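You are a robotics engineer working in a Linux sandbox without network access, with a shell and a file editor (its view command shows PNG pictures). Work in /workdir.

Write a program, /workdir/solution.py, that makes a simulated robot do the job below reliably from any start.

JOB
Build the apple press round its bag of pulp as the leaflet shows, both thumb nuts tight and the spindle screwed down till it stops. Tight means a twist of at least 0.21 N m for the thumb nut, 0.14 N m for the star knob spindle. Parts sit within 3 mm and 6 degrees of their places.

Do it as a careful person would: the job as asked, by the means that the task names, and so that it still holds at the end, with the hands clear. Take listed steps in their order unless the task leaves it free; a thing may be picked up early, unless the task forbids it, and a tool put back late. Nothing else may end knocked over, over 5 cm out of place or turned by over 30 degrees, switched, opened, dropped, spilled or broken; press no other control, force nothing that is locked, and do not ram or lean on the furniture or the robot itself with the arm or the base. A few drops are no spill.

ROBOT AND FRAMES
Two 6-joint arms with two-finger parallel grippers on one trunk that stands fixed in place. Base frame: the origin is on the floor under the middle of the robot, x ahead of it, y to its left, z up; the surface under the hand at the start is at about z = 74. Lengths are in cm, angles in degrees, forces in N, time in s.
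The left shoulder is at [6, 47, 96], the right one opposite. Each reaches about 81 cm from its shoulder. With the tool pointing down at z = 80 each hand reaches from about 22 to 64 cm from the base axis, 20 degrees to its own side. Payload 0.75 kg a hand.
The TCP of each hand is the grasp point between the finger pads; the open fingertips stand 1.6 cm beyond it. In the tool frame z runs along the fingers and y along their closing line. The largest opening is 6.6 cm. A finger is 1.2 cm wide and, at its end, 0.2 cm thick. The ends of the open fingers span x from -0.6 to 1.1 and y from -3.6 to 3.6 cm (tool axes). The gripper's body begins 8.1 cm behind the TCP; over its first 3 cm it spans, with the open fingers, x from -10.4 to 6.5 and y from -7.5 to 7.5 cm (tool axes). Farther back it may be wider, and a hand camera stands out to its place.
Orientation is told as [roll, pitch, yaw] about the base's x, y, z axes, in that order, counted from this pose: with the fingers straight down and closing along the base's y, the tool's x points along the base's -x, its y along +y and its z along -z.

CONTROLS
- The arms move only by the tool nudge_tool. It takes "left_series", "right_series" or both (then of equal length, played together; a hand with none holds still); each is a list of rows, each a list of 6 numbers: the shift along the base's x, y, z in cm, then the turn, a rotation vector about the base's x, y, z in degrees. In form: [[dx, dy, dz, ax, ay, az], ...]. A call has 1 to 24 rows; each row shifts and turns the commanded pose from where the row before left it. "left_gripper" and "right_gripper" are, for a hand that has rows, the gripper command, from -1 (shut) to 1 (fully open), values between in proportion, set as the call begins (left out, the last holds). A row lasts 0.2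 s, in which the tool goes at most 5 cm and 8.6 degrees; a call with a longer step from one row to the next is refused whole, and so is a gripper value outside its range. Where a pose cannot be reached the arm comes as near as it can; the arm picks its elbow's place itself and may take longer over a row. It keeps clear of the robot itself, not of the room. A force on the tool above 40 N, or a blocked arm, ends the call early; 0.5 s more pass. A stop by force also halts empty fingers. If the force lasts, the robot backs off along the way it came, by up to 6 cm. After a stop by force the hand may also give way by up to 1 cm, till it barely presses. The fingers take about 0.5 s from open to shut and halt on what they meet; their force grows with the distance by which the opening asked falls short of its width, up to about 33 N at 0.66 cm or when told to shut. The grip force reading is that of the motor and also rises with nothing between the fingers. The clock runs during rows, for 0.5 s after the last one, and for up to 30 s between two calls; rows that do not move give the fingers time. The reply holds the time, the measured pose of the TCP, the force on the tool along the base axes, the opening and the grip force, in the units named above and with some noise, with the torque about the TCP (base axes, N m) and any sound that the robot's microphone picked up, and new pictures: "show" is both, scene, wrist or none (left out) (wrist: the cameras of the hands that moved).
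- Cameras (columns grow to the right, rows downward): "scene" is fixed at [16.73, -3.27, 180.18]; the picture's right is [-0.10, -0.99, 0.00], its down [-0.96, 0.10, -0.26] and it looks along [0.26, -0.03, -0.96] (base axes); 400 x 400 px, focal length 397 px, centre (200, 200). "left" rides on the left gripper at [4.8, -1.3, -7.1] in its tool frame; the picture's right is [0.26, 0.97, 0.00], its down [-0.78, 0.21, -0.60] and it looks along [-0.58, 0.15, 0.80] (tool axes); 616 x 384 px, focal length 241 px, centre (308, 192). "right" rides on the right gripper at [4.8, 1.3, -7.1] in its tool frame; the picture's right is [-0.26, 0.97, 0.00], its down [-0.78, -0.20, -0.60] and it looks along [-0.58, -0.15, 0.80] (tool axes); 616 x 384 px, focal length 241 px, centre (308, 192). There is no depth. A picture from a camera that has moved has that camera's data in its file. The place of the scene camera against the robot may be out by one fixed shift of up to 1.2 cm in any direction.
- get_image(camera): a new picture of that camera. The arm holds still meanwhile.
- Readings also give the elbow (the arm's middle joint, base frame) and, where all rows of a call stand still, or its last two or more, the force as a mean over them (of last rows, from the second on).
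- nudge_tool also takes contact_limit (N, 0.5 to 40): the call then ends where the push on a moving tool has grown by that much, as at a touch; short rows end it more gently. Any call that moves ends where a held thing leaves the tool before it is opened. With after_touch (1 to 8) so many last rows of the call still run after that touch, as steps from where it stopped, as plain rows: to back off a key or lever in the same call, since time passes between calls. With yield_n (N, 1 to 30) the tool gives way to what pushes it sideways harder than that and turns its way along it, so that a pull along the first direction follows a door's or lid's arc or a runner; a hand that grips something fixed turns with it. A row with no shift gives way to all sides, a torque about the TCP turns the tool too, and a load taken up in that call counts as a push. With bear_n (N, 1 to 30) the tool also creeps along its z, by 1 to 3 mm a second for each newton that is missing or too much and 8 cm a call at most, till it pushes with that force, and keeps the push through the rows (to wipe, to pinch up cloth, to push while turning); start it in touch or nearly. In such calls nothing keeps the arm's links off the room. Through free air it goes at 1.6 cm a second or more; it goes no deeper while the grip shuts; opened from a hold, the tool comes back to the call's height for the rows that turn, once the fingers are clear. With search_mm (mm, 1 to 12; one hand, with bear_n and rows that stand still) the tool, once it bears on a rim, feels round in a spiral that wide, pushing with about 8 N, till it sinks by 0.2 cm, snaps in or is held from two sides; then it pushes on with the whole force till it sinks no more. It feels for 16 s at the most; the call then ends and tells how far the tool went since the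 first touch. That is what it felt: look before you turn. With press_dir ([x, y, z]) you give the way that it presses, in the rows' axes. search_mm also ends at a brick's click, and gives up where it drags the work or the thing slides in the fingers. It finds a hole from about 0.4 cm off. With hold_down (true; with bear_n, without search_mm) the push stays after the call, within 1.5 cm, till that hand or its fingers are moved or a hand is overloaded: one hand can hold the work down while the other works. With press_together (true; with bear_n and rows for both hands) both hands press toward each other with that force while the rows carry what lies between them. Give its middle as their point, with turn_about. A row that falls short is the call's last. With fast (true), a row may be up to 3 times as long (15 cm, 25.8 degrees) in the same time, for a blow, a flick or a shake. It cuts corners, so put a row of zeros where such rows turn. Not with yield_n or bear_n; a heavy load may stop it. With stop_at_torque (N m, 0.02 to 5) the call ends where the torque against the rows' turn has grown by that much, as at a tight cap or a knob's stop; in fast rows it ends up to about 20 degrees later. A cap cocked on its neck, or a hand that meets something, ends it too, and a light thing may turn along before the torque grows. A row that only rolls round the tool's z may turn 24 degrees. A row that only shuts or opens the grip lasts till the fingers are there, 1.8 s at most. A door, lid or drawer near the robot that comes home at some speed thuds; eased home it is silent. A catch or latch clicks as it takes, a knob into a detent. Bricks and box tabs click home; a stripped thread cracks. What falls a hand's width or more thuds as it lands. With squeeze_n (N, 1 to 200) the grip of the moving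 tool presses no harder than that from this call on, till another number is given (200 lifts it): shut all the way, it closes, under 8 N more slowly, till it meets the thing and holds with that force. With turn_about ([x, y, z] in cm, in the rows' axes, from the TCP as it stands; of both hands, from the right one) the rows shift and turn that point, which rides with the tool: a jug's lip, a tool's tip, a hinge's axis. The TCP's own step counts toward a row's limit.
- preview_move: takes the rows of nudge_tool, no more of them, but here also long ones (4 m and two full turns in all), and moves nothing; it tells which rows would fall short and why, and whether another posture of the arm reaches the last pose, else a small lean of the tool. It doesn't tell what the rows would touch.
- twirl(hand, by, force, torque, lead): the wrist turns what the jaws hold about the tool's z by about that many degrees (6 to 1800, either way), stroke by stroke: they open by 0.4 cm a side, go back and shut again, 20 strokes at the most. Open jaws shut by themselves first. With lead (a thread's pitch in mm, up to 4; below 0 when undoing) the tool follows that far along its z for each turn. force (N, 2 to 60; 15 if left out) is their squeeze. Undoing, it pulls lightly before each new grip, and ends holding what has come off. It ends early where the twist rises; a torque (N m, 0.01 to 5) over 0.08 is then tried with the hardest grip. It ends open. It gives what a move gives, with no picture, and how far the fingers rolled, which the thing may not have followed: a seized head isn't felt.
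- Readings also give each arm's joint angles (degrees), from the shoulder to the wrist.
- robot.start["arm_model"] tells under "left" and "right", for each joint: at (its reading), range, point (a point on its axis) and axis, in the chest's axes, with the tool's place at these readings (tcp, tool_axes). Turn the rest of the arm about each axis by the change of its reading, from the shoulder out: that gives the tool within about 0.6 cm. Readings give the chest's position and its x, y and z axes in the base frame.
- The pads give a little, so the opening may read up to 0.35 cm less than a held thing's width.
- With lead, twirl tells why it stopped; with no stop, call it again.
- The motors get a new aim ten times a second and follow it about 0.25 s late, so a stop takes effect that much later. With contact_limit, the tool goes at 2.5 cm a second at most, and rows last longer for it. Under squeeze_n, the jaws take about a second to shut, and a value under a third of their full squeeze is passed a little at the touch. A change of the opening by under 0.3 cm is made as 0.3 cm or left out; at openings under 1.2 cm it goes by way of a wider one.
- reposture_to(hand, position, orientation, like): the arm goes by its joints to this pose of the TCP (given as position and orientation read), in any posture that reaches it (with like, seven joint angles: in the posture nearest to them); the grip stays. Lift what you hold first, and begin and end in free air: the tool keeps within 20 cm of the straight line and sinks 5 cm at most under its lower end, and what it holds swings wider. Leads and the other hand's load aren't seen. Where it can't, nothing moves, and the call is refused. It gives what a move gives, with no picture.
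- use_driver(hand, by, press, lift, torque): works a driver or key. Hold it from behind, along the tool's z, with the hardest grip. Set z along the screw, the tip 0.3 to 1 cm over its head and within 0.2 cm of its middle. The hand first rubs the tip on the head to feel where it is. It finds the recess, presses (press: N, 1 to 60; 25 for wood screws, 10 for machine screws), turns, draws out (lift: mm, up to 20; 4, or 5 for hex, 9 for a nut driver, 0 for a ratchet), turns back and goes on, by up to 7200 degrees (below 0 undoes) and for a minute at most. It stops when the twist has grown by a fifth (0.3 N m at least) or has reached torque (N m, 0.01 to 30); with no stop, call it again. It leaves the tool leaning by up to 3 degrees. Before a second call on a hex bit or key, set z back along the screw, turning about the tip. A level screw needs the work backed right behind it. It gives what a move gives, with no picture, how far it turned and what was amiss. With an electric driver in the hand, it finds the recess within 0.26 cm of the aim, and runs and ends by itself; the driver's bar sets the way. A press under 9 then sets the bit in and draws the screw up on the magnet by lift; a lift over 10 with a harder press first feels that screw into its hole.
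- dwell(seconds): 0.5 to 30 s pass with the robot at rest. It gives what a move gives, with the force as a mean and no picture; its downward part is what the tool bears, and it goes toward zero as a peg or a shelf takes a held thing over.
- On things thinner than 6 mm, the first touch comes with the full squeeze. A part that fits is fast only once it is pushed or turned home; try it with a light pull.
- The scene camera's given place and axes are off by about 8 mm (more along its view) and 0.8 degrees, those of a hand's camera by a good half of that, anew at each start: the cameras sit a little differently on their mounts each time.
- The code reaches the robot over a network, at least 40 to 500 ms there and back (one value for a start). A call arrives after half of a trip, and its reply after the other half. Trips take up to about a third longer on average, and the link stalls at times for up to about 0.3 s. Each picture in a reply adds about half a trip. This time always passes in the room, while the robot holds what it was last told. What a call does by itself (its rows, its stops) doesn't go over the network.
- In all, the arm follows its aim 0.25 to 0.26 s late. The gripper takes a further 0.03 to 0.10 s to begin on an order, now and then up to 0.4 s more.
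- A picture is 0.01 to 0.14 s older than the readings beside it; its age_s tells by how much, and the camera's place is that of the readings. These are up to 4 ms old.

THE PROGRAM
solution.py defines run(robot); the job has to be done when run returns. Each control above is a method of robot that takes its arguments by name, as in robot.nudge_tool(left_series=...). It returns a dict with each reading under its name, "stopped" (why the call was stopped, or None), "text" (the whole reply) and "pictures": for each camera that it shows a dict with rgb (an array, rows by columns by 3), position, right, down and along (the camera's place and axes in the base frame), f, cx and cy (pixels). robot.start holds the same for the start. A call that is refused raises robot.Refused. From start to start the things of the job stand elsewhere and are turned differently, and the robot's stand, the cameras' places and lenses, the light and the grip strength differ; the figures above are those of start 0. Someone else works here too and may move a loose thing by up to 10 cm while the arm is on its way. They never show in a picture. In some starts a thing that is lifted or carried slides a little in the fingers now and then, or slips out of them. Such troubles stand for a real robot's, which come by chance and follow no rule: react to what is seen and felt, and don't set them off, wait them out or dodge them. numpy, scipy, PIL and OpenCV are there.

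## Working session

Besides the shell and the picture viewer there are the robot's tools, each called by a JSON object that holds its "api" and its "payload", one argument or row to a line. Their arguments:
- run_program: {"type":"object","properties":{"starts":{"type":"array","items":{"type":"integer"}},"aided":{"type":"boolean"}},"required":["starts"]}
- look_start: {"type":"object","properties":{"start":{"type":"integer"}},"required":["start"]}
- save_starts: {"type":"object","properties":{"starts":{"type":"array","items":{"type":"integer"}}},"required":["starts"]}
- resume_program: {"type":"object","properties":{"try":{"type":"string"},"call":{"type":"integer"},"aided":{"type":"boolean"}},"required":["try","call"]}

Start 0 reads:
clock: 0.0
left_position: [34.23, 24.06, 109.22]
left_orientation: [0.7, 0.9, -0.1]
left_contact_force: [0.7, -0.8, 0.7]
left_ft_torque: [-0.03, 0.0, 0.01]
left_grip_width: 6.59
left_gripper_force: 0.0
left_joint angles: [39.1, 2.0, 0.0, 81.5, 0.1, 97.8, 39.0]
left_elbow: [11.41, 42.6, 125.8]
right_position: [34.85, -4.31, 96.88]
right_orientation: [-1.1, 0.9, 0.4]
right_contact_force: [0.1, -0.8, 1.2]
right_ft_torque: [0.02, 0.03, 0.02]
right_grip_width: 6.59
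right_gripper_force: 0.1
right_joint angles: [55.9, 34.9, 0.0, 55.9, 0.1, 90.7, 55.4]
right_elbow: [18.31, -28.8, 117.21]
chest position: [0.0, -0.01, 95.99]
chest axes: [[1.0, 0.0, 0.0], [0.0, 1.0, 0.0], [0.0, 0.0, 1.0]]
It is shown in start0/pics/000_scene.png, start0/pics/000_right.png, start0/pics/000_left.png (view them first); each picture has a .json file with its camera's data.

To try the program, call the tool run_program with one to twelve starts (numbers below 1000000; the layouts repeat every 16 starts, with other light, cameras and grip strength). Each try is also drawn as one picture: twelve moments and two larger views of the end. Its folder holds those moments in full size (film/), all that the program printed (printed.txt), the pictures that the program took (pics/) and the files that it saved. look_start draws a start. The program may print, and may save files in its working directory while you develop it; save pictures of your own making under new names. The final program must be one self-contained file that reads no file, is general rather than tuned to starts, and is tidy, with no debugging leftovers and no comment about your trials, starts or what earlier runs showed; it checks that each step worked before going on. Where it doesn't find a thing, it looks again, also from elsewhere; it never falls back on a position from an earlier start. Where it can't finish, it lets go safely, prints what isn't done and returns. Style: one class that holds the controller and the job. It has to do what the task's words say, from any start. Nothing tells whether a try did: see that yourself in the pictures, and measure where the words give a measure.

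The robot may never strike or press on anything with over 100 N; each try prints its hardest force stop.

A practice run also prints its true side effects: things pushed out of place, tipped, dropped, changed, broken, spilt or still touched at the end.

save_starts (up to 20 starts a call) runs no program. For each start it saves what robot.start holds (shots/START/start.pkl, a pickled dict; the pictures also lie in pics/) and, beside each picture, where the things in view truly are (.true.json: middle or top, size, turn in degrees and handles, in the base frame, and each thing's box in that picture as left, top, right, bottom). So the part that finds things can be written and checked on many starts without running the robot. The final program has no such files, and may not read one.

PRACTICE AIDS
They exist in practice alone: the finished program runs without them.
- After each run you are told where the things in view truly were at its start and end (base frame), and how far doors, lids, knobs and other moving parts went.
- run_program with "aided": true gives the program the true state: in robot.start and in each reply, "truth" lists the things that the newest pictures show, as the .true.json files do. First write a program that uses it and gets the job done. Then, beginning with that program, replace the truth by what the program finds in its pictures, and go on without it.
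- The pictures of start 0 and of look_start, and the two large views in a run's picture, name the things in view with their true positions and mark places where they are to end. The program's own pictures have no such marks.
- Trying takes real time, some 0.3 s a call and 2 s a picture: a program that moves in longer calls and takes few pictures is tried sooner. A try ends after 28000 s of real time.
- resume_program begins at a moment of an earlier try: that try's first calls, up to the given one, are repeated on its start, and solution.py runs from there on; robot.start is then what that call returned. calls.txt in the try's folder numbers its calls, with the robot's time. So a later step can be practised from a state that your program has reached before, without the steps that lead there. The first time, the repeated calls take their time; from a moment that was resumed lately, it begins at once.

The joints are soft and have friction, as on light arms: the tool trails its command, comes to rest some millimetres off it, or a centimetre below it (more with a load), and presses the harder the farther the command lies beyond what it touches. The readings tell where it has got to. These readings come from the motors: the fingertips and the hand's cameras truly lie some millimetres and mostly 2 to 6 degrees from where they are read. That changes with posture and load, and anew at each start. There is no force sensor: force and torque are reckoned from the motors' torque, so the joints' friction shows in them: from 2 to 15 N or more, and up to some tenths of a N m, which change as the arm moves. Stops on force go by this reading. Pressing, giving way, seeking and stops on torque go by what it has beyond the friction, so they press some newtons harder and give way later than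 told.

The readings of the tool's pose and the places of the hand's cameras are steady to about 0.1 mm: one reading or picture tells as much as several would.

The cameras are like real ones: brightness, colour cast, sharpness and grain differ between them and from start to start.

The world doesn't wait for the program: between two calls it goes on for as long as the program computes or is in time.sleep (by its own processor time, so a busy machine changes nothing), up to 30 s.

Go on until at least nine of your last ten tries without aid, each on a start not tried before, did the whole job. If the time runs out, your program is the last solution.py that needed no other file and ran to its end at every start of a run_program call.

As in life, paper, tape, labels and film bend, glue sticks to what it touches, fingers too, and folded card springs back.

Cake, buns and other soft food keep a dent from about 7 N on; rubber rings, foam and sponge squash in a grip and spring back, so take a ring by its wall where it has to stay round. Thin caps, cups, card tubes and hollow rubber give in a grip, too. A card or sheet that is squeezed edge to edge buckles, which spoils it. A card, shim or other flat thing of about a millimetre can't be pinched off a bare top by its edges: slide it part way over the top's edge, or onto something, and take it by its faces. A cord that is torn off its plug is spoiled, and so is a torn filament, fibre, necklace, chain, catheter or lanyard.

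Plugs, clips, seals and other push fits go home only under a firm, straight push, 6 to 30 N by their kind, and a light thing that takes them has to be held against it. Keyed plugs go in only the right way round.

```bash
cd /workdir; ls -laR . | head -50; cat start0/pics/*.json; nproc; free -g; python3 -V; pip list 2>/dev/null
```

```text
.:
total 16
drwxr-xr-x  4 agent agent 4096 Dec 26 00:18 .
drwxr-xr-x 22 root  root  4096 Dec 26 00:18 ..
drwxr-xr-x  2 agent agent 4096 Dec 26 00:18 pics
drwxr-xr-x  3 agent agent 4096 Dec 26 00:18 start0

./pics:
total 8
drwxr-xr-x 2 agent agent 4096 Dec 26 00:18 .
drwxr-xr-x 4 agent agent 4096 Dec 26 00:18 ..

./start0:
total 12
drwxr-xr-x 3 agent agent 4096 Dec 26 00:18 .
drwxr-xr-x 4 agent agent 4096 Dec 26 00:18 ..
drwxr-xr-x 2 agent agent 4096 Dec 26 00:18 pics

./start0/pics:
total 996
drwxr-xr-x 2 agent agent   4096 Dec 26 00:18 .
drwxr-xr-x 3 agent agent   4096 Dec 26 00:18 ..
-rw-r--r-- 1 agent agent    194 Jan  1  1970 000_left.json
-rw-r--r-- 1 agent agent 355048 Jan  1  1970 000_left.png
-rw-r--r-- 1 agent agent    197 Jan  1  1970 000_right.json
-rw-r--r-- 1 agent agent 351505 Jan  1  1970 000_right.png
-rw-r--r-- 1 agent agent    197 Jan  1  1970 000_scene.json
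-rw-r--r-- 1 agent agent 289903 Jan  1  1970 000_scene.png
{"position": [29.5, 22.74, 116.38], "right": [-0.2559, 0.9665, 0.0155], "down": [0.7856, 0.1986, 0.586], "along": [0.5634, 0.1621, -0.8102], "f": 240.9, "cx": 308.0, "cy": 192.0, "age_s": 0.048}{"position": [30.22, -2.96, 103.99], "right": [0.2471, 0.9688, -0.0234], "down": [0.7865, -0.1864, 0.5888], "along": [0.566, -0.1639, -0.8079], "f": 240.9, "cx": 308.0, "cy": 192.0, "age_s": 0.029}{"position": [16.73, -3.27, 180.18], "right": [-0.1004, -0.9949, 0.0], "down": [-0.9599, 0.0969, -0.2632], "along": [0.2619, -0.0264, -0.9647], "f": 396.9, "cx": 200.0, "cy": 200.0, "age_s": 0.025}2
               total        used        free      shared  buff/cache   available
Mem:               3           0           3           0           0           3
Swap:              0           0           0
Python 3.13.15
```

View /workdir/start0/pics/000_scene.png

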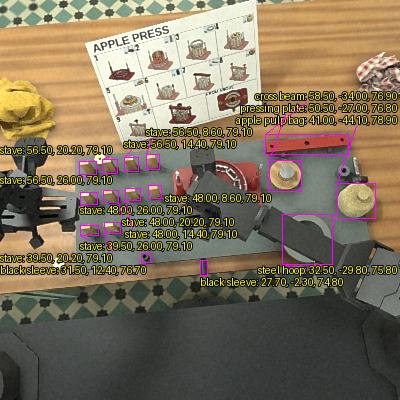

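View /workdir/start0/pics/000_right.png

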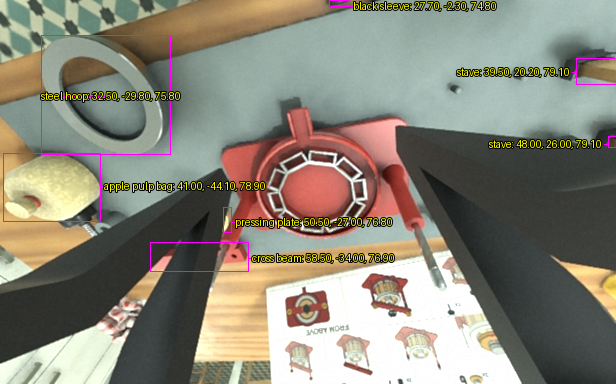

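View /workdir/start0/pics/000_left.png

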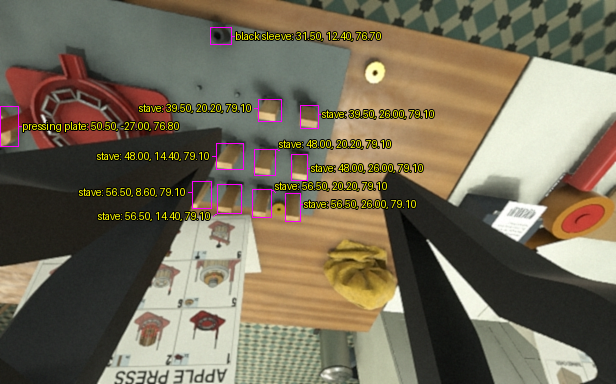

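{"api": "save_starts", "payload": {
  "starts": [0,1,2,3,4,5,6,7,8,9,10,11,12,13,14,15]
}}

```text
shots/0: start.pkl, pics/000_scene.true.json, pics/000_right.true.json, pics/000_left.true.json
shots/1: start.pkl, pics/000_scene.true.json, pics/000_right.true.json, pics/000_left.true.json
shots/2: start.pkl, pics/000_scene.true.json, pics/000_right.true.json, pics/000_left.true.json
shots/3: start.pkl, pics/000_scene.true.json, pics/000_right.true.json, pics/000_left.true.json
shots/4: start.pkl, pics/000_scene.true.json, pics/000_right.true.json, pics/000_left.true.json
shots/5: start.pkl, pics/000_scene.true.json, pics/000_right.true.json, pics/000_left.true.json
shots/6: start.pkl, pics/000_scene.true.json, pics/000_right.true.json, pics/000_left.true.json
shots/7: start.pkl, pics/000_scene.true.json, pics/000_right.true.json, pics/000_left.true.json
shots/8: start.pkl, pics/000_scene.true.json, pics/000_right.true.json, pics/000_left.true.json
shots/9: start.pkl, pics/000_scene.true.json, pics/000_right.true.json, pics/000_left.true.json
shots/10: start.pkl, pics/000_scene.true.json, pics/000_right.true.json, pics/000_left.true.json
shots/11: start.pkl, pics/000_scene.true.json, pics/000_right.true.json, pics/000_left.true.json
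shots/12: start.pkl, pics/000_scene.true.json, pics/000_right.true.json, pics/000_left.true.json
shots/13: start.pkl, pics/000_scene.true.json, pics/000_right.true.json, pics/000_left.true.json
shots/14: start.pkl, pics/000_scene.true.json, pics/000_right.true.json, pics/000_left.true.json
shots/15: start.pkl, pics/000_scene.true.json, pics/000_right.true.json, pics/000_left.true.json
```

{"api": "look_start", "payload": {
  "start": 1
}}

```text
clock: 0.0
left_position: [31.59, 34.7, 107.5]
left_orientation: [0.4, 0.9, -0.1]
left_contact_force: [0.7, -0.1, 0.5]
left_ft_torque: [-0.03, 0.0, 0.01]
left_grip_width: 6.61
left_gripper_force: 0.0
left_joint angles: [25.7, -13.5, 0.0, 101.8, 0.0, 92.8, 25.5]
left_elbow: [4.9, 47.49, 126.61]
right_position: [35.06, -1.04, 96.79]
right_orientation: [-1.2, 0.8, 0.4]
right_contact_force: [0.3, -0.3, 1.1]
right_ft_torque: [0.02, 0.05, 0.02]
right_grip_width: 6.61
right_gripper_force: 0.1
right_joint angles: [57.7, 43.9, 0.0, 39.9, 0.0, 97.7, 57.2]
right_elbow: [19.41, -25.8, 113.51]
chest position: [0.01, 0.02, 96.0]
chest axes: [[1.0, 0.0, 0.0], [0.0, 1.0, 0.0], [0.0, 0.0, 1.0]]
pictures: runs/002_start1/pics/000_scene.png, runs/002_start1/pics/000_right.png, runs/002_start1/pics/000_left.png
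```

```bash
cd /workdir; ls -R shots/0; cat shots/0/pics/000_scene.true.json; python3 -c "
import pickle
d=pickle.load(open('shots/0/start.pkl','rb'))
for k,v in d.items():
    if k=='pictures':
        for c,p in v.items(): print(c,{a:(b if a!='rgb' else b.shape) for a,b in p.items()})
    else: print(k,repr(v))
"
```

```text
shots/0:
pics
start.pkl

shots/0/pics:
000_left.json
000_left.png
000_left.true.json
000_right.json
000_right.png
000_right.true.json
000_scene.json
000_scene.png
000_scene.true.json
{"time_s": 0.0, "things": [{"name": "stave", "centre": [56.5, 26.0, 79.1], "size": [2.4, 1.0, 8.5], "yaw": -90.0, "tilt": 0, "foot_top_z": [74.9, 83.4], "box": [79, 161, 96, 174]}, {"name": "stave", "centre": [56.5, 20.2, 79.1], "size": [2.4, 1.0, 8.5], "yaw": -90.0, "tilt": 0, "foot_top_z": [74.9, 83.4], "box": [102, 159, 117, 173]}, {"name": "stave", "centre": [56.5, 14.4, 79.1], "size": [2.4, 1.0, 8.5], "yaw": -90.0, "tilt": 0, "foot_top_z": [74.9, 83.4], "box": [124, 157, 138, 171]}, {"name": "stave", "centre": [56.5, 8.6, 79.1], "size": [2.4, 1.0, 8.5], "yaw": -90.0, "tilt": 0, "foot_top_z": [74.9, 83.4], "box": [146, 154, 159, 169]}, {"name": "stave", "centre": [48.0, 26.0, 79.1], "size": [2.4, 1.0, 8.5], "yaw": -90.0, "tilt": 0, "foot_top_z": [74.9, 83.4], "box": [80, 192, 97, 204]}, {"name": "stave", "centre": [48.0, 20.2, 79.1], "size": [2.4, 1.0, 8.5], "yaw": -90.0, "tilt": 0, "foot_top_z": [74.9, 83.4], "box": [103, 190, 118, 202]}, {"name": "stave", "centre": [48.0, 14.4, 79.1], "size": [2.4, 1.0, 8.5], "yaw": -90.0, "tilt": 0, "foot_top_z": [74.9, 83.4], "box": [125, 188, 140, 200]}, {"name": "stave", "centre": [48.0, 8.6, 79.1], "size": [2.4, 1.0, 8.5], "yaw": -90.0, "tilt": 0, "foot_top_z": [74.9, 83.4], "box": [148, 185, 161, 198]}, {"name": "stave",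 "centre": [39.5, 26.0, 79.1], "size": [2.4, 1.0, 8.5], "yaw": -90.0, "tilt": 0, "foot_top_z": [74.9, 83.4], "box": [80, 225, 98, 235]}, {"name": "stave", "centre": [39.5, 20.2, 79.1], "size": [2.4, 1.0, 8.5], "yaw": -90.0, "tilt": 0, "foot_top_z": [74.9, 83.4], "box": [104, 222, 120, 233]}, {"name": "steel hoop", "centre": [32.5, -29.8, 75.8], "size": [12.8, 12.8, 1.8], "yaw": 12.0, "tilt": 0, "foot_top_z": [74.9, 76.6], "box": [282, 214, 332, 264]}, {"name": "apple pulp bag", "centre": [41.0, -44.1, 78.9], "size": [8.4, 8.4, 8.0], "yaw": -95.0, "tilt": 0, "foot_top_z": [74.9, 82.9], "box": [337, 183, 375, 218]}, {"name": "pressing plate", "centre": [50.5, -27.0, 76.8], "size": [8.3, 8.3, 3.8], "yaw": -90.0, "tilt": 0, "foot_top_z": [74.9, 78.7], "box": [269, 160, 301, 191]}, {"name": "cross beam", "centre": [58.5, -34.0, 76.9], "size": [22.6, 3.2, 1.6], "yaw": -90.0, "tilt": 0, "foot_top_z": [76.1, 77.7], "box": [265, 134, 348, 154]}, {"name": "black sleeve", "centre": [31.5, 12.4, 76.7], "size": [1.7, 1.7, 3.6], "yaw": 36.0, "tilt": 0, "foot_top_z": [74.9, 78.5], "box": [141, 253, 150, 262]}, {"name": "black sleeve", "centre": [27.7, -2.3, 74.8], "size": [1.7, 1.7, 3.6], "yaw": -91.0, "tilt": 90, "foot_top_z": [73.7, 76.0], "box": [200, 260, 207, 275]}]}stopped None
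text 'clock: 0.0\nleft_position: [34.23, 24.06, 109.22]\nleft_orientation: [0.7, 0.9, -0.1]\nleft_contact_force: [0.7, -0.8, 0.7]\nleft_ft_torque: [-0.03, 0.0, 0.01]\nleft_grip_width: 6.59\nleft_gripper_force: 0.0\nleft_joint angles: [39.1, 2.0, 0.0, 81.5, 0.1, 97.8, 39.0]\nleft_elbow: [11.41, 42.6, 125.8]\nright_position: [34.85, -4.31, 96.88]\nright_orientation: [-1.1, 0.9, 0.4]\nright_contact_force: [0.1, -0.8, 1.2]\nright_ft_torque: [0.02, 0.03, 0.02]\nright_grip_width: 6.59\nright_gripper_force: 0.1\nright_joint angles: [55.9, 34.9, 0.0, 55.9, 0.1, 90.7, 55.4]\nright_elbow: [18.31, -28.8, 117.21]\nchest position: [0.0, -0.01, 95.99]\nchest axes: [[1.0, 0.0, 0.0], [0.0, 1.0, 0.0], [0.0, 0.0, 1.0]]'
clock 0.0
left_position [34.23, 24.06, 109.22]
left_orientation [0.7, 0.9, -0.1]
left_contact_force [0.7, -0.8, 0.7]
left_ft_torque [-0.03, 0.0, 0.01]
left_grip_width 6.59
left_gripper_force 0.0
left_joint angles [39.1, 2.0, 0.0, 81.5, 0.1, 97.8, 39.0]
left_elbow [11.41, 42.6, 125.8]
right_position [34.85, -4.31, 96.88]
right_orientation [-1.1, 0.9, 0.4]
right_contact_force [0.1, -0.8, 1.2]
right_ft_torque [0.02, 0.03, 0.02]
right_grip_width 6.59
right_gripper_force 0.1
right_joint angles [55.9, 34.9, 0.0, 55.9, 0.1, 90.7, 55.4]
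right_elbow [18.31, -28.8, 117.21]
chest position [0.0, -0.01, 95.99]
chest axes [[1.0, 0.0, 0.0], [0.0, 1.0, 0.0], [0.0, 0.0, 1.0]]
scene {'position': array([ 16.73,  -3.27, 180.18]), 'right': array([-0.1004, -0.9949,  0.    ]), 'down': array([-0.9599,  0.0969, -0.2632]), 'along': array([ 0.2619, -0.0264, -0.9647]), 'f': 396.9, 'cx': 200.0, 'cy': 200.0, 'age_s': 0.025, 'rgb': (400, 400, 3)}
right {'position': array([ 30.22,  -2.96, 103.99]), 'right': array([ 0.2471,  0.9688, -0.0234]), 'down': array([ 0.7865, -0.1864,  0.5888]), 'along': array([ 0.566 , -0.1639, -0.8079]), 'f': 240.9, 'cx': 308.0, 'cy': 192.0, 'age_s': 0.029, 'rgb': (384, 616, 3)}
left {'position': array([ 29.5 ,  22.74, 116.38]), 'right': array([-0.2559,  0.9665,  0.0155]), 'down': array([0.7856, 0.1986, 0.586 ]), 'along': array([ 0.5634,  0.1621, -0.8102]), 'f': 240.9, 'cx': 308.0, 'cy': 192.0, 'age_s': 0.048, 'rgb': (384, 616, 3)}
arm_model {'left': {'at': [39.07, 1.97, 0.0, 81.49, 0.06, 97.76, 38.97], 'range': [[-175.0, 175.0], [-104.0, 70.0], [0.0, 0.0], [2.0, 178.0], [-175.0, 175.0], [-105.0, 126.0], [-175.0, 175.0]], 'point': [[6.0, 47.0, -4.8], [6.0, 47.0, 0.0], [6.0, 47.0, 0.0], [11.42, 42.6, 29.78], [26.85, 30.08, 32.06], [34.56, 23.82, 33.2], [34.38, 23.95, 22.73]], 'axis': [[0.0, 0.0, -1.0], [0.6302, 0.7764, 0.0], [0.0, 0.0, 0.0], [0.6302, 0.7764, 0.0], [-0.7714, 0.6261, -0.114], [0.6303, 0.7764, -0.0011], [0.017, -0.0124, 0.9998]], 'slides': [False, False, False, False, False, False, False], 'tcp': [34.23, 24.07, 13.23], 'tool_axes': [[-0.9999, 0.001, 0.0163], [0.0012, 0.9999, 0.0124], [-0.0162, 0.0124, -0.9998]]}, 'right': {'at': [55.91, 34.85, 0.0, 55.85, 0.12, 90.71, 55.41], 'range': [[-175.0, 175.0], [-104.0, 70.0], [0.0, 0.0], [2.0, 178.0], [-175.0, 175.0], [-105.0, 126.0], [-175.0, 175.0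]], 'point': [[6.0, -47.0, -4.81], [6.0, -47.0, 0.0], [6.0, -47.0, 0.0], [18.35, -28.75, 21.21], [29.56, -12.19, 20.97], [35.16, -3.91, 20.84], [35.0, -4.11, 10.37]], 'axis': [[0.0, 0.0, 1.0], [-0.8282, 0.5605, 0.0], [0.0, 0.0, 0.0], [-0.8282, 0.5605, 0.0], [0.5604, 0.8281, -0.0123], [-0.8281, 0.5605, 0.0021], [-0.0156, -0.0192, -0.9997]], 'slides': [False, False, False, False, False, False, False], 'tcp': [34.86, -4.3, 0.88], 'tool_axes': [[-0.9999, -0.0077, 0.015], [-0.008, 0.9998, -0.0191], [-0.0148, -0.0192, -0.9997]]}}
```

View /workdir/runs/002_start1/pics/000_scene.png

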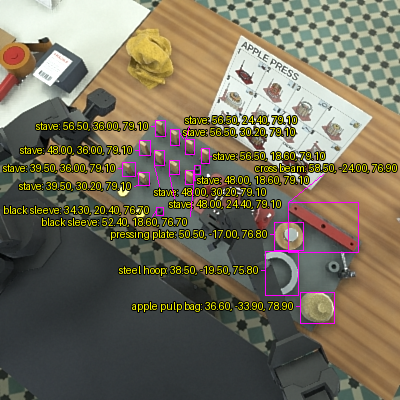

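```bash
cd /workdir; mkdir -p v; cat > show.py <<'E'
import pickle,sys,json,numpy as np
from PIL import Image
for cam in ['scene','left','right']:
    ims=[pickle.load(open(f'shots/{s}/start.pkl','rb'))[cam]['rgb'] for s in range(16)]
    if cam=='scene':
        Image.fromarray(np.vstack([np.hstack(ims[i*4:i*4+4]) for i in range(4)])).save('v/all_scene.png')
    else:
        Image.fromarray(np.vstack([np.hstack(ims[i*3:i*3+3]) for i in range(4)])).save(f'v/all_{cam}.png')
for s in range(16):
    seen={}
    for cam in ['scene','left','right']:
        for t in json.load(open(f'shots/{s}/pics/000_{cam}.true.json'))['things']:
            seen[(t['name'],tuple(t['centre']))]=t
    d=pickle.load(open(f'shots/{s}/start.pkl','rb'))
    print('START',s,d['left_position'],d['right_position'],d['scene']['position'],d['scene']['f'],d['left']['f'],d['right']['f'])
    print('  staves',[ (tuple(t['centre'][:2]),t['yaw']) for k,t in seen.items() if k[0]=='stave'])
    for k,t in seen.items():
        if k[0]!='stave': print('  ',t['name'],t['centre'],t['yaw'],t['tilt'],t['foot_top_z'], {a:b for a,b in t.items() if a not in('name','centre','yaw','tilt','foot_top_z','box','size')})
E
python3 show.py
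```

```text
Traceback (most recent call last):
  File "/workdir/show.py", line 4, in <module>
    ims=[pickle.load(open(f'shots/{s}/start.pkl','rb'))[cam]['rgb'] for s in range(16)]
         ~~~~~~~~~~~~~~~~~~~~~~~~~~~~~~~~~~~~~~~~~~~~~~^^^^^
KeyError: 'scene'
```

View /workdir/v/all_scene.png

```text
The path /workdir/v/all_scene.png does not exist. Please provide a valid path.
```

```bash
cd /workdir; python3 -c "
import pickle
d=pickle.load(open('shots/0/start.pkl','rb'))
print(d.keys(), d['pictures'].keys())
"; sed -i "s/'rb'))\[cam\]/'rb'))['pictures'][cam]/; s/d\['scene'\]/d['pictures']['scene']/g; s/d\['left'\]/d['pictures']['left']/g; s/d\['right'\]/d['pictures']['right']/g" show.py; python3 show.py
```

```text
dict_keys(['stopped', 'text', 'clock', 'left_position', 'left_orientation', 'left_contact_force', 'left_ft_torque', 'left_grip_width', 'left_gripper_force', 'left_joint angles', 'left_elbow', 'right_position', 'right_orientation', 'right_contact_force', 'right_ft_torque', 'right_grip_width', 'right_gripper_force', 'right_joint angles', 'right_elbow', 'chest position', 'chest axes', 'pictures', 'arm_model']) dict_keys(['scene', 'right', 'left'])
START 0 [34.23, 24.06, 109.22] [34.85, -4.31, 96.88] [ 16.73  -3.27 180.18] 396.9 240.9 240.9
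  staves [((56.5, 26.0), -90.0), ((56.5, 20.2), -90.0), ((56.5, 14.4), -90.0), ((56.5, 8.6), -90.0), ((48.0, 26.0), -90.0), ((48.0, 20.2), -90.0), ((48.0, 14.4), -90.0), ((48.0, 8.6), -90.0), ((39.5, 26.0), -90.0), ((39.5, 20.2), -90.0)]
   steel hoop [32.5, -29.8, 75.8] 12.0 0 [74.9, 76.6] {}
   apple pulp bag [41.0, -44.1, 78.9] -95.0 0 [74.9, 82.9] {}
   pressing plate [50.5, -27.0, 76.8] -90.0 0 [74.9, 78.7] {}
   cross beam [58.5, -34.0, 76.9] -90.0 0 [76.1, 77.7] {}
   black sleeve [31.5, 12.4, 76.7] 36.0 0 [74.9, 78.5] {}
   black sleeve [27.7, -2.3, 74.8] -91.0 90 [73.7, 76.0] {}
START 1 [31.59, 34.7, 107.5] [35.06, -1.04, 96.79] [ 22.42  -4.2  182.4 ] 345.4 240.9 240.9
  staves [((56.5, 36.0), -90.0), ((56.5, 30.2), -90.0), ((56.5, 24.4), -90.0), ((56.5, 18.6), -90.0), ((48.0, 36.0), -90.0), ((48.0, 30.2), -90.0), ((48.0, 24.4), -90.0), ((48.0, 18.6), -90.0), ((39.5, 36.0), -90.0), ((39.5, 30.2), -90.0)]
   steel hoop [38.5, -19.5, 75.8] -90.0 0 [74.9, 76.6] {}
   apple pulp bag [36.6, -33.9, 78.9] -48.0 0 [74.9, 82.9] {}
   pressing plate [50.5, -17.0, 76.8] -90.0 0 [74.9, 78.7] {}
   cross beam [58.5, -24.0, 76.9] -90.0 0 [76.1, 77.7] {}
   black sleeve [34.3, 20.4, 76.7] -57.0 0 [74.9, 78.5] {}
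   black sleeve [52.4, 18.6, 76.7] 25.0 0 [74.9, 78.5] {}
START 2 [30.1, 18.62, 107.49] [35.03, -2.09, 98.9] [ 18.5  -81.59 144.62] 405.8 240.9 240.9
  staves [((61.5, 26.0), -90.0), ((61.5, 20.2), -90.0), ((61.5, 14.4), -90.0), ((61.5, 8.6), -90.0), ((53.0, 26.0), -90.0), ((53.0, 20.2), -90.0), ((53.0, 14.4), -90.0), ((53.0, 8.6), -90.0), ((44.5, 26.0), -90.0), ((44.5, 20.2), -90.0)]
   steel hoop [43.5, -29.5, 75.8] -90.0 0 [74.9, 76.6] {}
   apple pulp bag [43.5, -41.8, 78.9] -90.0 0 [74.9, 82.9] {}
   pressing plate [55.5, -27.0, 76.8] -90.0 0 [74.9, 78.7] {}
   cross beam [63.5, -34.0, 76.9] -90.0 0 [76.1, 77.7] {}
   black sleeve [66.5, 24.0, 76.7] -162.0 0 [74.9, 78.5] {}
   black sleeve [48.7, 11.6, 76.7] -64.0 0 [74.9, 78.5] {}
START 3 [39.43, 36.29, 99.89] [27.99, -6.94, 106.31] [ 12.76  43.73 162.75] 426.9 240.9 240.9
  staves [((56.5, 26.0), -90.0), ((56.5, 20.2), -90.0), ((56.5, 14.4), -90.0), ((56.5, 8.6), -90.0), ((48.0, 26.0), -90.0), ((48.0, 20.2), -90.0), ((48.0, 14.4), -90.0), ((48.0, 8.6), -90.0), ((39.5, 26.0), -90.0), ((39.5, 20.2), -90.0)]
   steel hoop [38.5, -29.5, 75.8] -90.0 0 [74.9, 76.6] {}
   apple pulp bag [36.9, -51.9, 78.0] 19.0 0 [74.0, 82.0] {}
   pressing plate [50.5, -27.0, 76.8] -90.0 0 [74.9, 78.7] {}
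   cross beam [58.5, -34.0, 76.9] -90.0 0 [76.1, 77.7] {}
   black sleeve [33.3, -0.2, 76.7] -68.0 0 [74.9, 78.5] {}
   black sleeve [61.5, 4.3, 76.7] -130.0 0 [74.9, 78.5] {}
START 4 [30.79, 28.34, 108.59] [34.79, -5.28, 102.55] [ 31.28  -0.81 181.3 ] 372.8 240.9 240.9
  staves [((61.5, 31.0), -90.0), ((61.5, 25.2), -90.0), ((61.5, 19.4), -90.0), ((61.5, 13.6), -90.0), ((53.0, 31.0), -90.0), ((53.0, 25.2), -90.0), ((53.0, 19.4), -90.0), ((53.0, 13.6), -90.0), ((44.5, 31.0), -90.0), ((44.5, 25.2), -90.0)]
   steel hoop [38.7, -25.7, 75.8] -170.0 0 [74.9, 76.6] {}
   apple pulp bag [41.8, -39.4, 78.9] 6.0 0 [74.9, 82.9] {}
   pressing plate [55.5, -22.0, 76.8] -90.0 0 [74.9, 78.7] {}
   cross beam [63.5, -29.0, 76.9] -90.0 0 [76.1, 77.7] {}
   black sleeve [32.7, 4.8, 74.8] 89.0 90 [74.0, 75.7] {}
   black sleeve [36.3, 32.9, 76.7] -111.0 0 [74.9, 78.5] {}
START 5 [30.2, 18.46, 109.4] [28.43, -4.33, 104.48] [ 27.38 -10.   183.61] 352.9 240.9 240.9
  staves [((61.5, 26.0), -90.0), ((61.5, 20.2), -90.0), ((61.5, 14.4), -90.0), ((61.5, 8.6), -90.0), ((53.0, 26.0), -90.0), ((53.0, 20.2), -90.0), ((53.0, 14.4), -90.0), ((53.0, 8.6), -90.0), ((44.5, 26.0), -90.0), ((44.5, 20.2), -90.0)]
   steel hoop [41.9, -34.0, 75.8] -177.0 0 [74.9, 76.6] {}
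   apple pulp bag [42.7, -52.1, 78.0] -40.0 0 [74.0, 82.0] {}
   pressing plate [55.5, -27.0, 76.8] -90.0 0 [74.9, 78.7] {}
   cross beam [63.5, -34.0, 76.9] -90.0 0 [76.1, 77.7] {}
   black sleeve [39.9, 5.1, 76.7] 156.0 0 [74.9, 78.5] {}
   black sleeve [69.8, 20.5, 74.8] 91.0 90 [74.0, 75.7] {}
START 6 [37.21, 39.73, 100.45] [28.64, 1.36, 100.26] [ 15.42 -81.21 115.62] 427.9 240.9 240.9
  staves [((56.5, 36.0), -90.0), ((56.5, 30.2), -90.0), ((56.5, 24.4), -90.0), ((56.5, 18.6), -90.0), ((48.0, 36.0), -90.0), ((48.0, 30.2), -90.0), ((48.0, 24.4), -90.0), ((48.0, 18.6), -90.0), ((39.5, 36.0), -90.0), ((39.5, 30.2), -90.0)]
   steel hoop [38.5, -19.5, 75.8] -90.0 0 [74.9, 76.6] {}
   apple pulp bag [40.9, -36.0, 78.9] 94.0 0 [74.9, 82.9] {}
   pressing plate [50.5, -17.0, 76.8] -90.0 0 [74.9, 78.7] {}
   cross beam [58.5, -24.0, 76.9] -90.0 0 [76.1, 77.7] {}
   black sleeve [31.6, 43.5, 74.8] 180.0 90 [73.7, 76.0] {}
   black sleeve [40.6, 24.6, 76.7] -165.0 0 [74.9, 78.5] {}
START 7 [39.28, 25.2, 99.83] [34.51, -6.83, 101.97] [  7.11  -8.11 176.13] 371.6 240.9 240.9
  staves [((56.5, 26.0), -90.0), ((56.5, 20.2), -90.0), ((56.5, 14.4), -90.0), ((56.5, 8.6), -90.0), ((48.0, 26.0), -90.0), ((48.0, 20.2), -90.0), ((48.0, 14.4), -90.0), ((48.0, 8.6), -90.0), ((39.5, 26.0), -90.0), ((39.5, 20.2), -90.0)]
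   steel hoop [38.5, -29.5, 75.8] -90.0 0 [74.9, 76.6] {}
   apple pulp bag [37.6, -44.3, 78.9] -105.0 0 [74.9, 82.9] {}
   pressing plate [50.5, -27.0, 76.8] -90.0 0 [74.9, 78.7] {}
   cross beam [58.5, -34.0, 76.9] -90.0 0 [76.1, 77.7] {}
   black sleeve [34.0, -4.1, 76.7] 98.0 0 [74.9, 78.5] {}
   black sleeve [29.0, -17.9, 75.8] -171.0 0 [74.0, 77.6] {}
START 8 [34.14, 29.07, 109.88] [34.69, -6.05, 100.26] [ 16.49 -23.05 183.44] 365.1 240.9 240.9
  staves [((56.5, 26.0), -90.0), ((56.5, 20.2), -90.0), ((56.5, 14.4), -90.0), ((56.5, 8.6), -90.0), ((48.0, 26.0), -90.0), ((48.0, 20.2), -90.0), ((48.0, 14.4), -90.0), ((48.0, 8.6), -90.0), ((39.5, 26.0), -90.0), ((39.5, 20.2), -90.0)]
   steel hoop [38.5, -29.5, 75.8] -90.0 0 [74.9, 76.6] {}
   apple pulp bag [34.3, -52.9, 78.0] -56.0 0 [74.0, 82.0] {}
   pressing plate [50.5, -27.0, 76.8] -90.0 0 [74.9, 78.7] {}
   cross beam [58.5, -34.0, 76.9] -90.0 0 [76.1, 77.7] {}
   black sleeve [64.9, 21.9, 74.8] 90.0 90 [73.7, 76.0] {}
   black sleeve [31.4, 10.8, 76.7] 19.0 0 [74.9, 78.5] {}
START 9 [37.16, 19.08, 100.18] [34.32, -7.85, 99.53] [  2.11  -5.03 218.61] 505.6 240.9 240.9
  staves [((51.5, 21.0), -90.0), ((51.5, 15.2), -90.0), ((51.5, 9.4), -90.0), ((51.5, 3.6), -90.0), ((43.0, 21.0), -90.0), ((43.0, 15.2), -90.0), ((43.0, 9.4), -90.0), ((43.0, 3.6), -90.0), ((34.5, 21.0), -90.0), ((34.5, 15.2), -90.0)]
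   steel hoop [33.5, -34.5, 75.8] -90.0 0 [74.9, 76.6] {}
   apple pulp bag [33.5, -46.8, 78.9] -90.0 0 [74.9, 82.9] {}
   pressing plate [45.5, -32.0, 76.8] -90.0 0 [74.9, 78.7] {}
   cross beam [53.5, -39.0, 76.9] -90.0 0 [76.1, 77.7] {}
   black sleeve [47.6, 2.9, 76.7] -159.0 0 [74.9, 78.5] {}
   black sleeve [56.7, 23.4, 76.7] -98.0 0 [74.9, 78.5] {}
START 10 [35.86, 36.37, 105.06] [34.55, -6.56, 98.97] [ 15.01   1.6  175.78] 330.9 240.9 240.9
  staves [((61.5, 31.0), -90.0), ((61.5, 25.2), -90.0), ((61.5, 19.4), -90.0), ((61.5, 13.6), -90.0), ((53.0, 31.0), -90.0), ((53.0, 25.2), -90.0), ((53.0, 19.4), -90.0), ((53.0, 13.6), -90.0), ((44.5, 31.0), -90.0), ((44.5, 25.2), -90.0)]
   steel hoop [43.5, -24.5, 75.8] -90.0 0 [74.9, 76.6] {}
   apple pulp bag [44.6, -44.0, 78.6] 151.0 11 [73.6, 83.6] {}
   pressing plate [55.5, -22.0, 76.8] -90.0 0 [74.9, 78.7] {}
   cross beam [63.5, -29.0, 76.9] -90.0 0 [76.1, 77.7] {}
   black sleeve [37.6, 16.4, 76.7] 89.0 0 [74.9, 78.5] {}
   black sleeve [32.9, 12.1, 74.8] -86.0 90 [74.0, 75.7] {}
START 11 [41.22, 42.19, 99.71] [34.47, -6.99, 96.97] [ 23.9  -17.69 187.01] 323.2 240.9 240.9
  staves [((61.5, 31.0), -90.0), ((61.5, 25.2), -90.0), ((61.5, 19.4), -90.0), ((61.5, 13.6), -90.0), ((53.0, 31.0), -90.0), ((53.0, 25.2), -90.0), ((53.0, 19.4), -90.0), ((53.0, 13.6), -90.0), ((44.5, 31.0), -90.0), ((44.5, 25.2), -90.0)]
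   steel hoop [43.5, -24.5, 75.8] -90.0 0 [74.9, 76.6] {}
   apple pulp bag [39.5, -40.8, 78.9] -81.0 0 [74.9, 82.9] {}
   pressing plate [55.5, -22.0, 76.8] -90.0 0 [74.9, 78.7] {}
   cross beam [63.5, -29.0, 76.9] -90.0 0 [76.1, 77.7] {}
   black sleeve [47.9, 18.5, 76.7] 150.0 0 [74.9, 78.5] {}
   thumb nut [38.0, 24.3, 75.7] 117.0 0 [74.9, 76.6] {}
START 12 [35.88, 21.5, 102.28] [34.45, -7.13, 96.98] [ 12.9  -22.91 182.51] 326.9 240.9 240.9
  staves [((61.5, 26.0), -90.0), ((61.5, 20.2), -90.0), ((61.5, 14.4), -90.0), ((61.5, 8.6), -90.0), ((53.0, 26.0), -90.0), ((53.0, 20.2), -90.0), ((53.0, 14.4), -90.0), ((53.0, 8.6), -90.0), ((44.5, 26.0), -90.0), ((44.5, 20.2), -90.0)]
   steel hoop [43.5, -29.5, 75.8] -90.0 0 [74.9, 76.6] {}
   apple pulp bag [46.6, -51.3, 78.1] -17.0 2 [73.9, 82.4] {}
   pressing plate [55.5, -27.0, 76.8] -90.0 0 [74.9, 78.7] {}
   cross beam [63.5, -34.0, 76.9] -90.0 0 [76.1, 77.7] {}
   black sleeve [31.8, -2.3, 74.8] 94.0 90 [73.7, 76.0] {}
   black sleeve [35.3, -10.7, 76.7] -119.0 0 [74.9, 78.5] {}
START 13 [41.01, 28.98, 106.31] [34.46, -6.96, 96.93] [  6.67  -2.62 212.19] 486.8 240.9 240.9
  staves [((61.5, 26.0), -90.0), ((61.5, 20.2), -90.0), ((61.5, 14.4), -90.0), ((61.5, 8.6), -90.0), ((53.0, 26.0), -90.0), ((53.0, 20.2), -90.0), ((53.0, 14.4), -90.0), ((53.0, 8.6), -90.0), ((44.5, 26.0), -90.0), ((44.5, 20.2), -90.0)]
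   steel hoop [40.5, -33.1, 75.8] 76.0 0 [74.9, 76.6] {}
   apple pulp bag [43.1, -51.9, 78.0] 13.0 0 [74.0, 82.0] {}
   pressing plate [55.5, -27.0, 76.8] -90.0 0 [74.9, 78.7] {}
   cross beam [63.5, -34.0, 76.9] -90.0 0 [76.1, 77.7] {}
   black sleeve [35.9, -9.3, 76.7] 12.0 0 [74.9, 78.5] {}
   black sleeve [36.2, -3.1, 76.7] -68.0 0 [74.9, 78.5] {}
START 14 [42.67, 34.21, 106.19] [34.89, -3.85, 99.39] [ 17.49  11.36 178.78] 363.2 240.9 240.9
  staves [((61.5, 31.0), -90.0), ((61.5, 25.2), -90.0), ((61.5, 19.4), -90.0), ((61.5, 13.6), -90.0), ((53.0, 31.0), -90.0), ((53.0, 25.2), -90.0), ((53.0, 19.4), -90.0), ((53.0, 13.6), -90.0), ((44.5, 31.0), -90.0), ((44.5, 25.2), -90.0)]
   steel hoop [39.3, -26.9, 75.8] -69.0 0 [74.9, 76.6] {}
   apple pulp bag [53.4, -49.5, 78.0] 62.0 0 [74.0, 82.0] {}
   pressing plate [55.5, -22.0, 76.8] -90.0 0 [74.9, 78.7] {}
   cross beam [63.5, -29.0, 76.9] -90.0 0 [76.1, 77.7] {}
   black sleeve [56.1, 14.6, 76.7] -44.0 0 [74.9, 78.5] {}
   black sleeve [36.1, 28.2, 76.7] 2.0 0 [74.9, 78.5] {}
START 15 [38.33, 30.92, 104.97] [35.04, -1.41, 96.84] [ -1.64   4.87 214.79] 510.0 240.9 240.9
  staves [((56.5, 26.0), -90.0), ((56.5, 20.2), -90.0), ((56.5, 14.4), -90.0), ((56.5, 8.6), -90.0), ((48.0, 26.0), -90.0), ((48.0, 20.2), -90.0), ((48.0, 14.4), -90.0), ((48.0, 8.6), -90.0), ((39.5, 26.0), -90.0), ((39.5, 20.2), -90.0)]
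   steel hoop [32.6, -34.0, 75.8] 118.0 0 [74.9, 76.6] {}
   apple pulp bag [41.7, -52.4, 78.0] -157.0 0 [74.0, 82.0] {}
   pressing plate [50.5, -27.0, 76.8] -90.0 0 [74.9, 78.7] {}
   cross beam [58.5, -34.0, 76.9] -90.0 0 [76.1, 77.7] {}
   black sleeve [53.4, 14.0, 76.7] -106.0 0 [74.9, 78.5] {}
   black sleeve [35.3, -18.4, 76.7] 85.0 0 [74.9, 78.5] {}
```

View /workdir/v/all_scene.png

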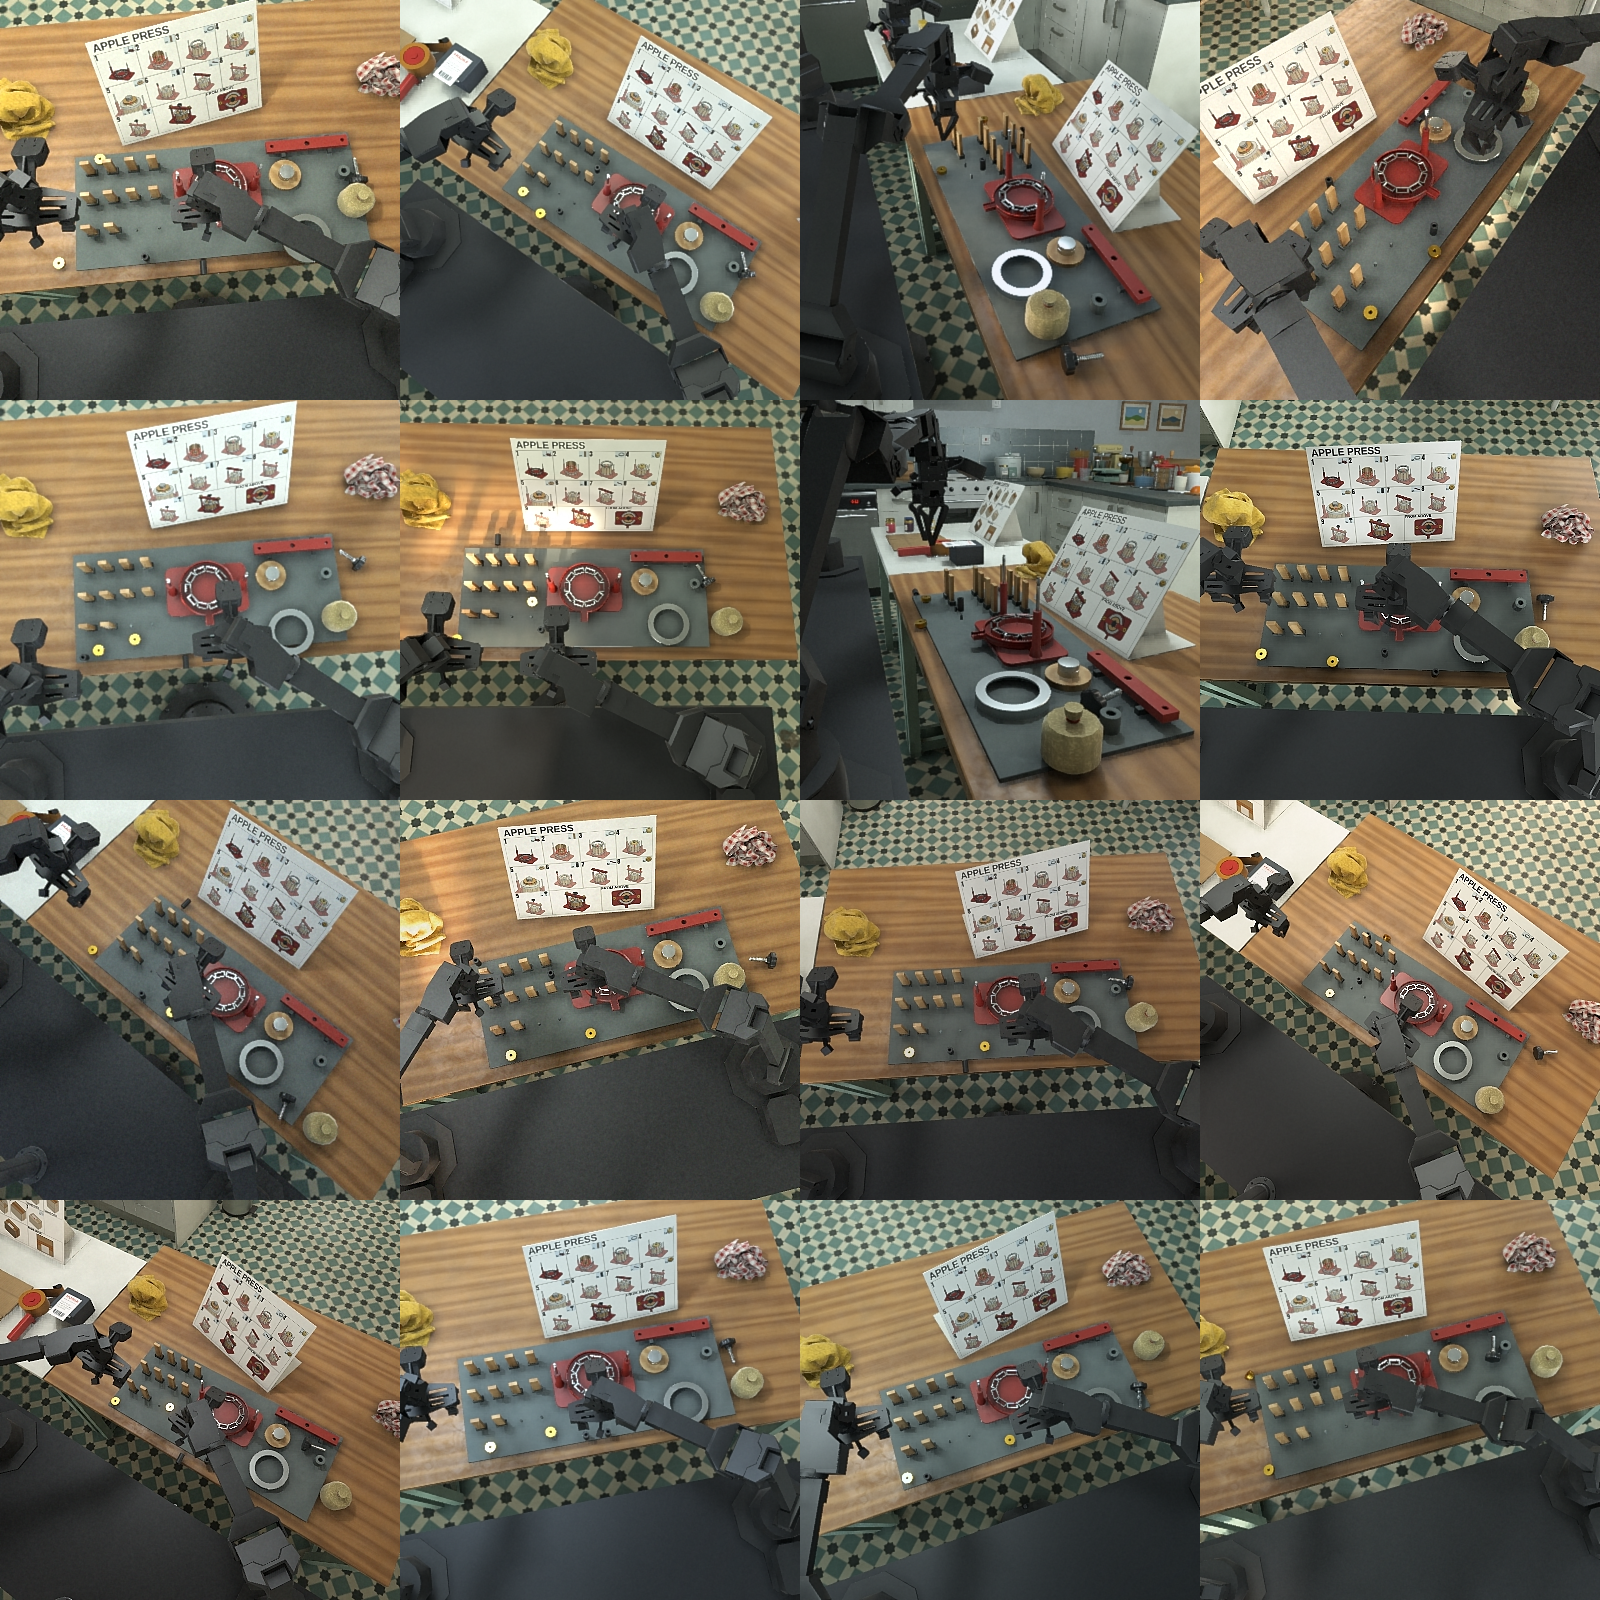

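```bash
cd /workdir; cat > solution.py <<'E'
import numpy as np, json, pickle, os, sys
from scipy.spatial.transform import Rotation as Ro
R0=np.diag([-1.,1,-1])
def rot(rpy): return Ro.from_euler('xyz',rpy,degrees=True).as_matrix()@R0
def run(robot):
    st=robot.start
    print(os.getcwd(), os.listdir('.'), sys.version, os.cpu_count())
    print([a for a in dir(robot) if not a.startswith('_')])
    print(json.dumps(st.get('truth'))[:6000])
    last=[st]
    log=[]
    def go(h,p,rpy,g=None,show='wrist'):
        r=last[0]
        dp=np.array(p)-np.array(r[h+'_position'])
        rv=Ro.from_matrix(rot(rpy)@rot(r[h+'_orientation']).T).as_rotvec(degrees=True)
        n=int(max(np.linalg.norm(dp)/3,np.linalg.norm(rv)/6))+1
        rows=[list(np.r_[dp,rv]/n)]*n+[[0]*6]*2
        kw={h+'_series':rows}
        if g is not None: kw[h+'_gripper']=g
        r=robot.nudge_tool(**kw)
        last[0]=r
        print('GO',h,p,rpy,'->',r[h+'_position'],r[h+'_orientation'],r['stopped'],r[h+'_joint angles'],r[h+'_contact_force'])
        r2=robot.get_image(camera=h)
        log.append((r,r2))
        return r,r2
    r,r2=go('right',[45,-12,105],[0,-30,0])
    print(r['text']); print(r2.keys()); print(r2['text'])
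    go('right',[55,-12,102],[0,-45,0])
    go('right',[60,-8,98],[0,-60,0])
    go('right',[62,-16,96],[0,-60,0])
    go('right',[50,-12,105],[0,-30,0])
    go('right',[45,-40,95],[0,0,0])
    go('right',[50,-42,88],[0,0,0])
    go('right',[35,-28,90],[0,0,0])
    go('left',[45,20,98],[0,0,0])
    go('left',[50,10,100],[0,-40,-30])
    go('left',[60,2,98],[0,-60,-30])
    go('left',[40,12,100],[0,-30,-40])
    go('left',[30,25,90],[0,0,0])
    pickle.dump(log,open('log.pkl','wb'))
    for r,r2 in log: print([(t['name'],t['centre'],t['size'],t['yaw'],t['tilt']) for t in r2.get('truth',[]) if t['name']!='stave'])
E
```

```text
(no output)
```

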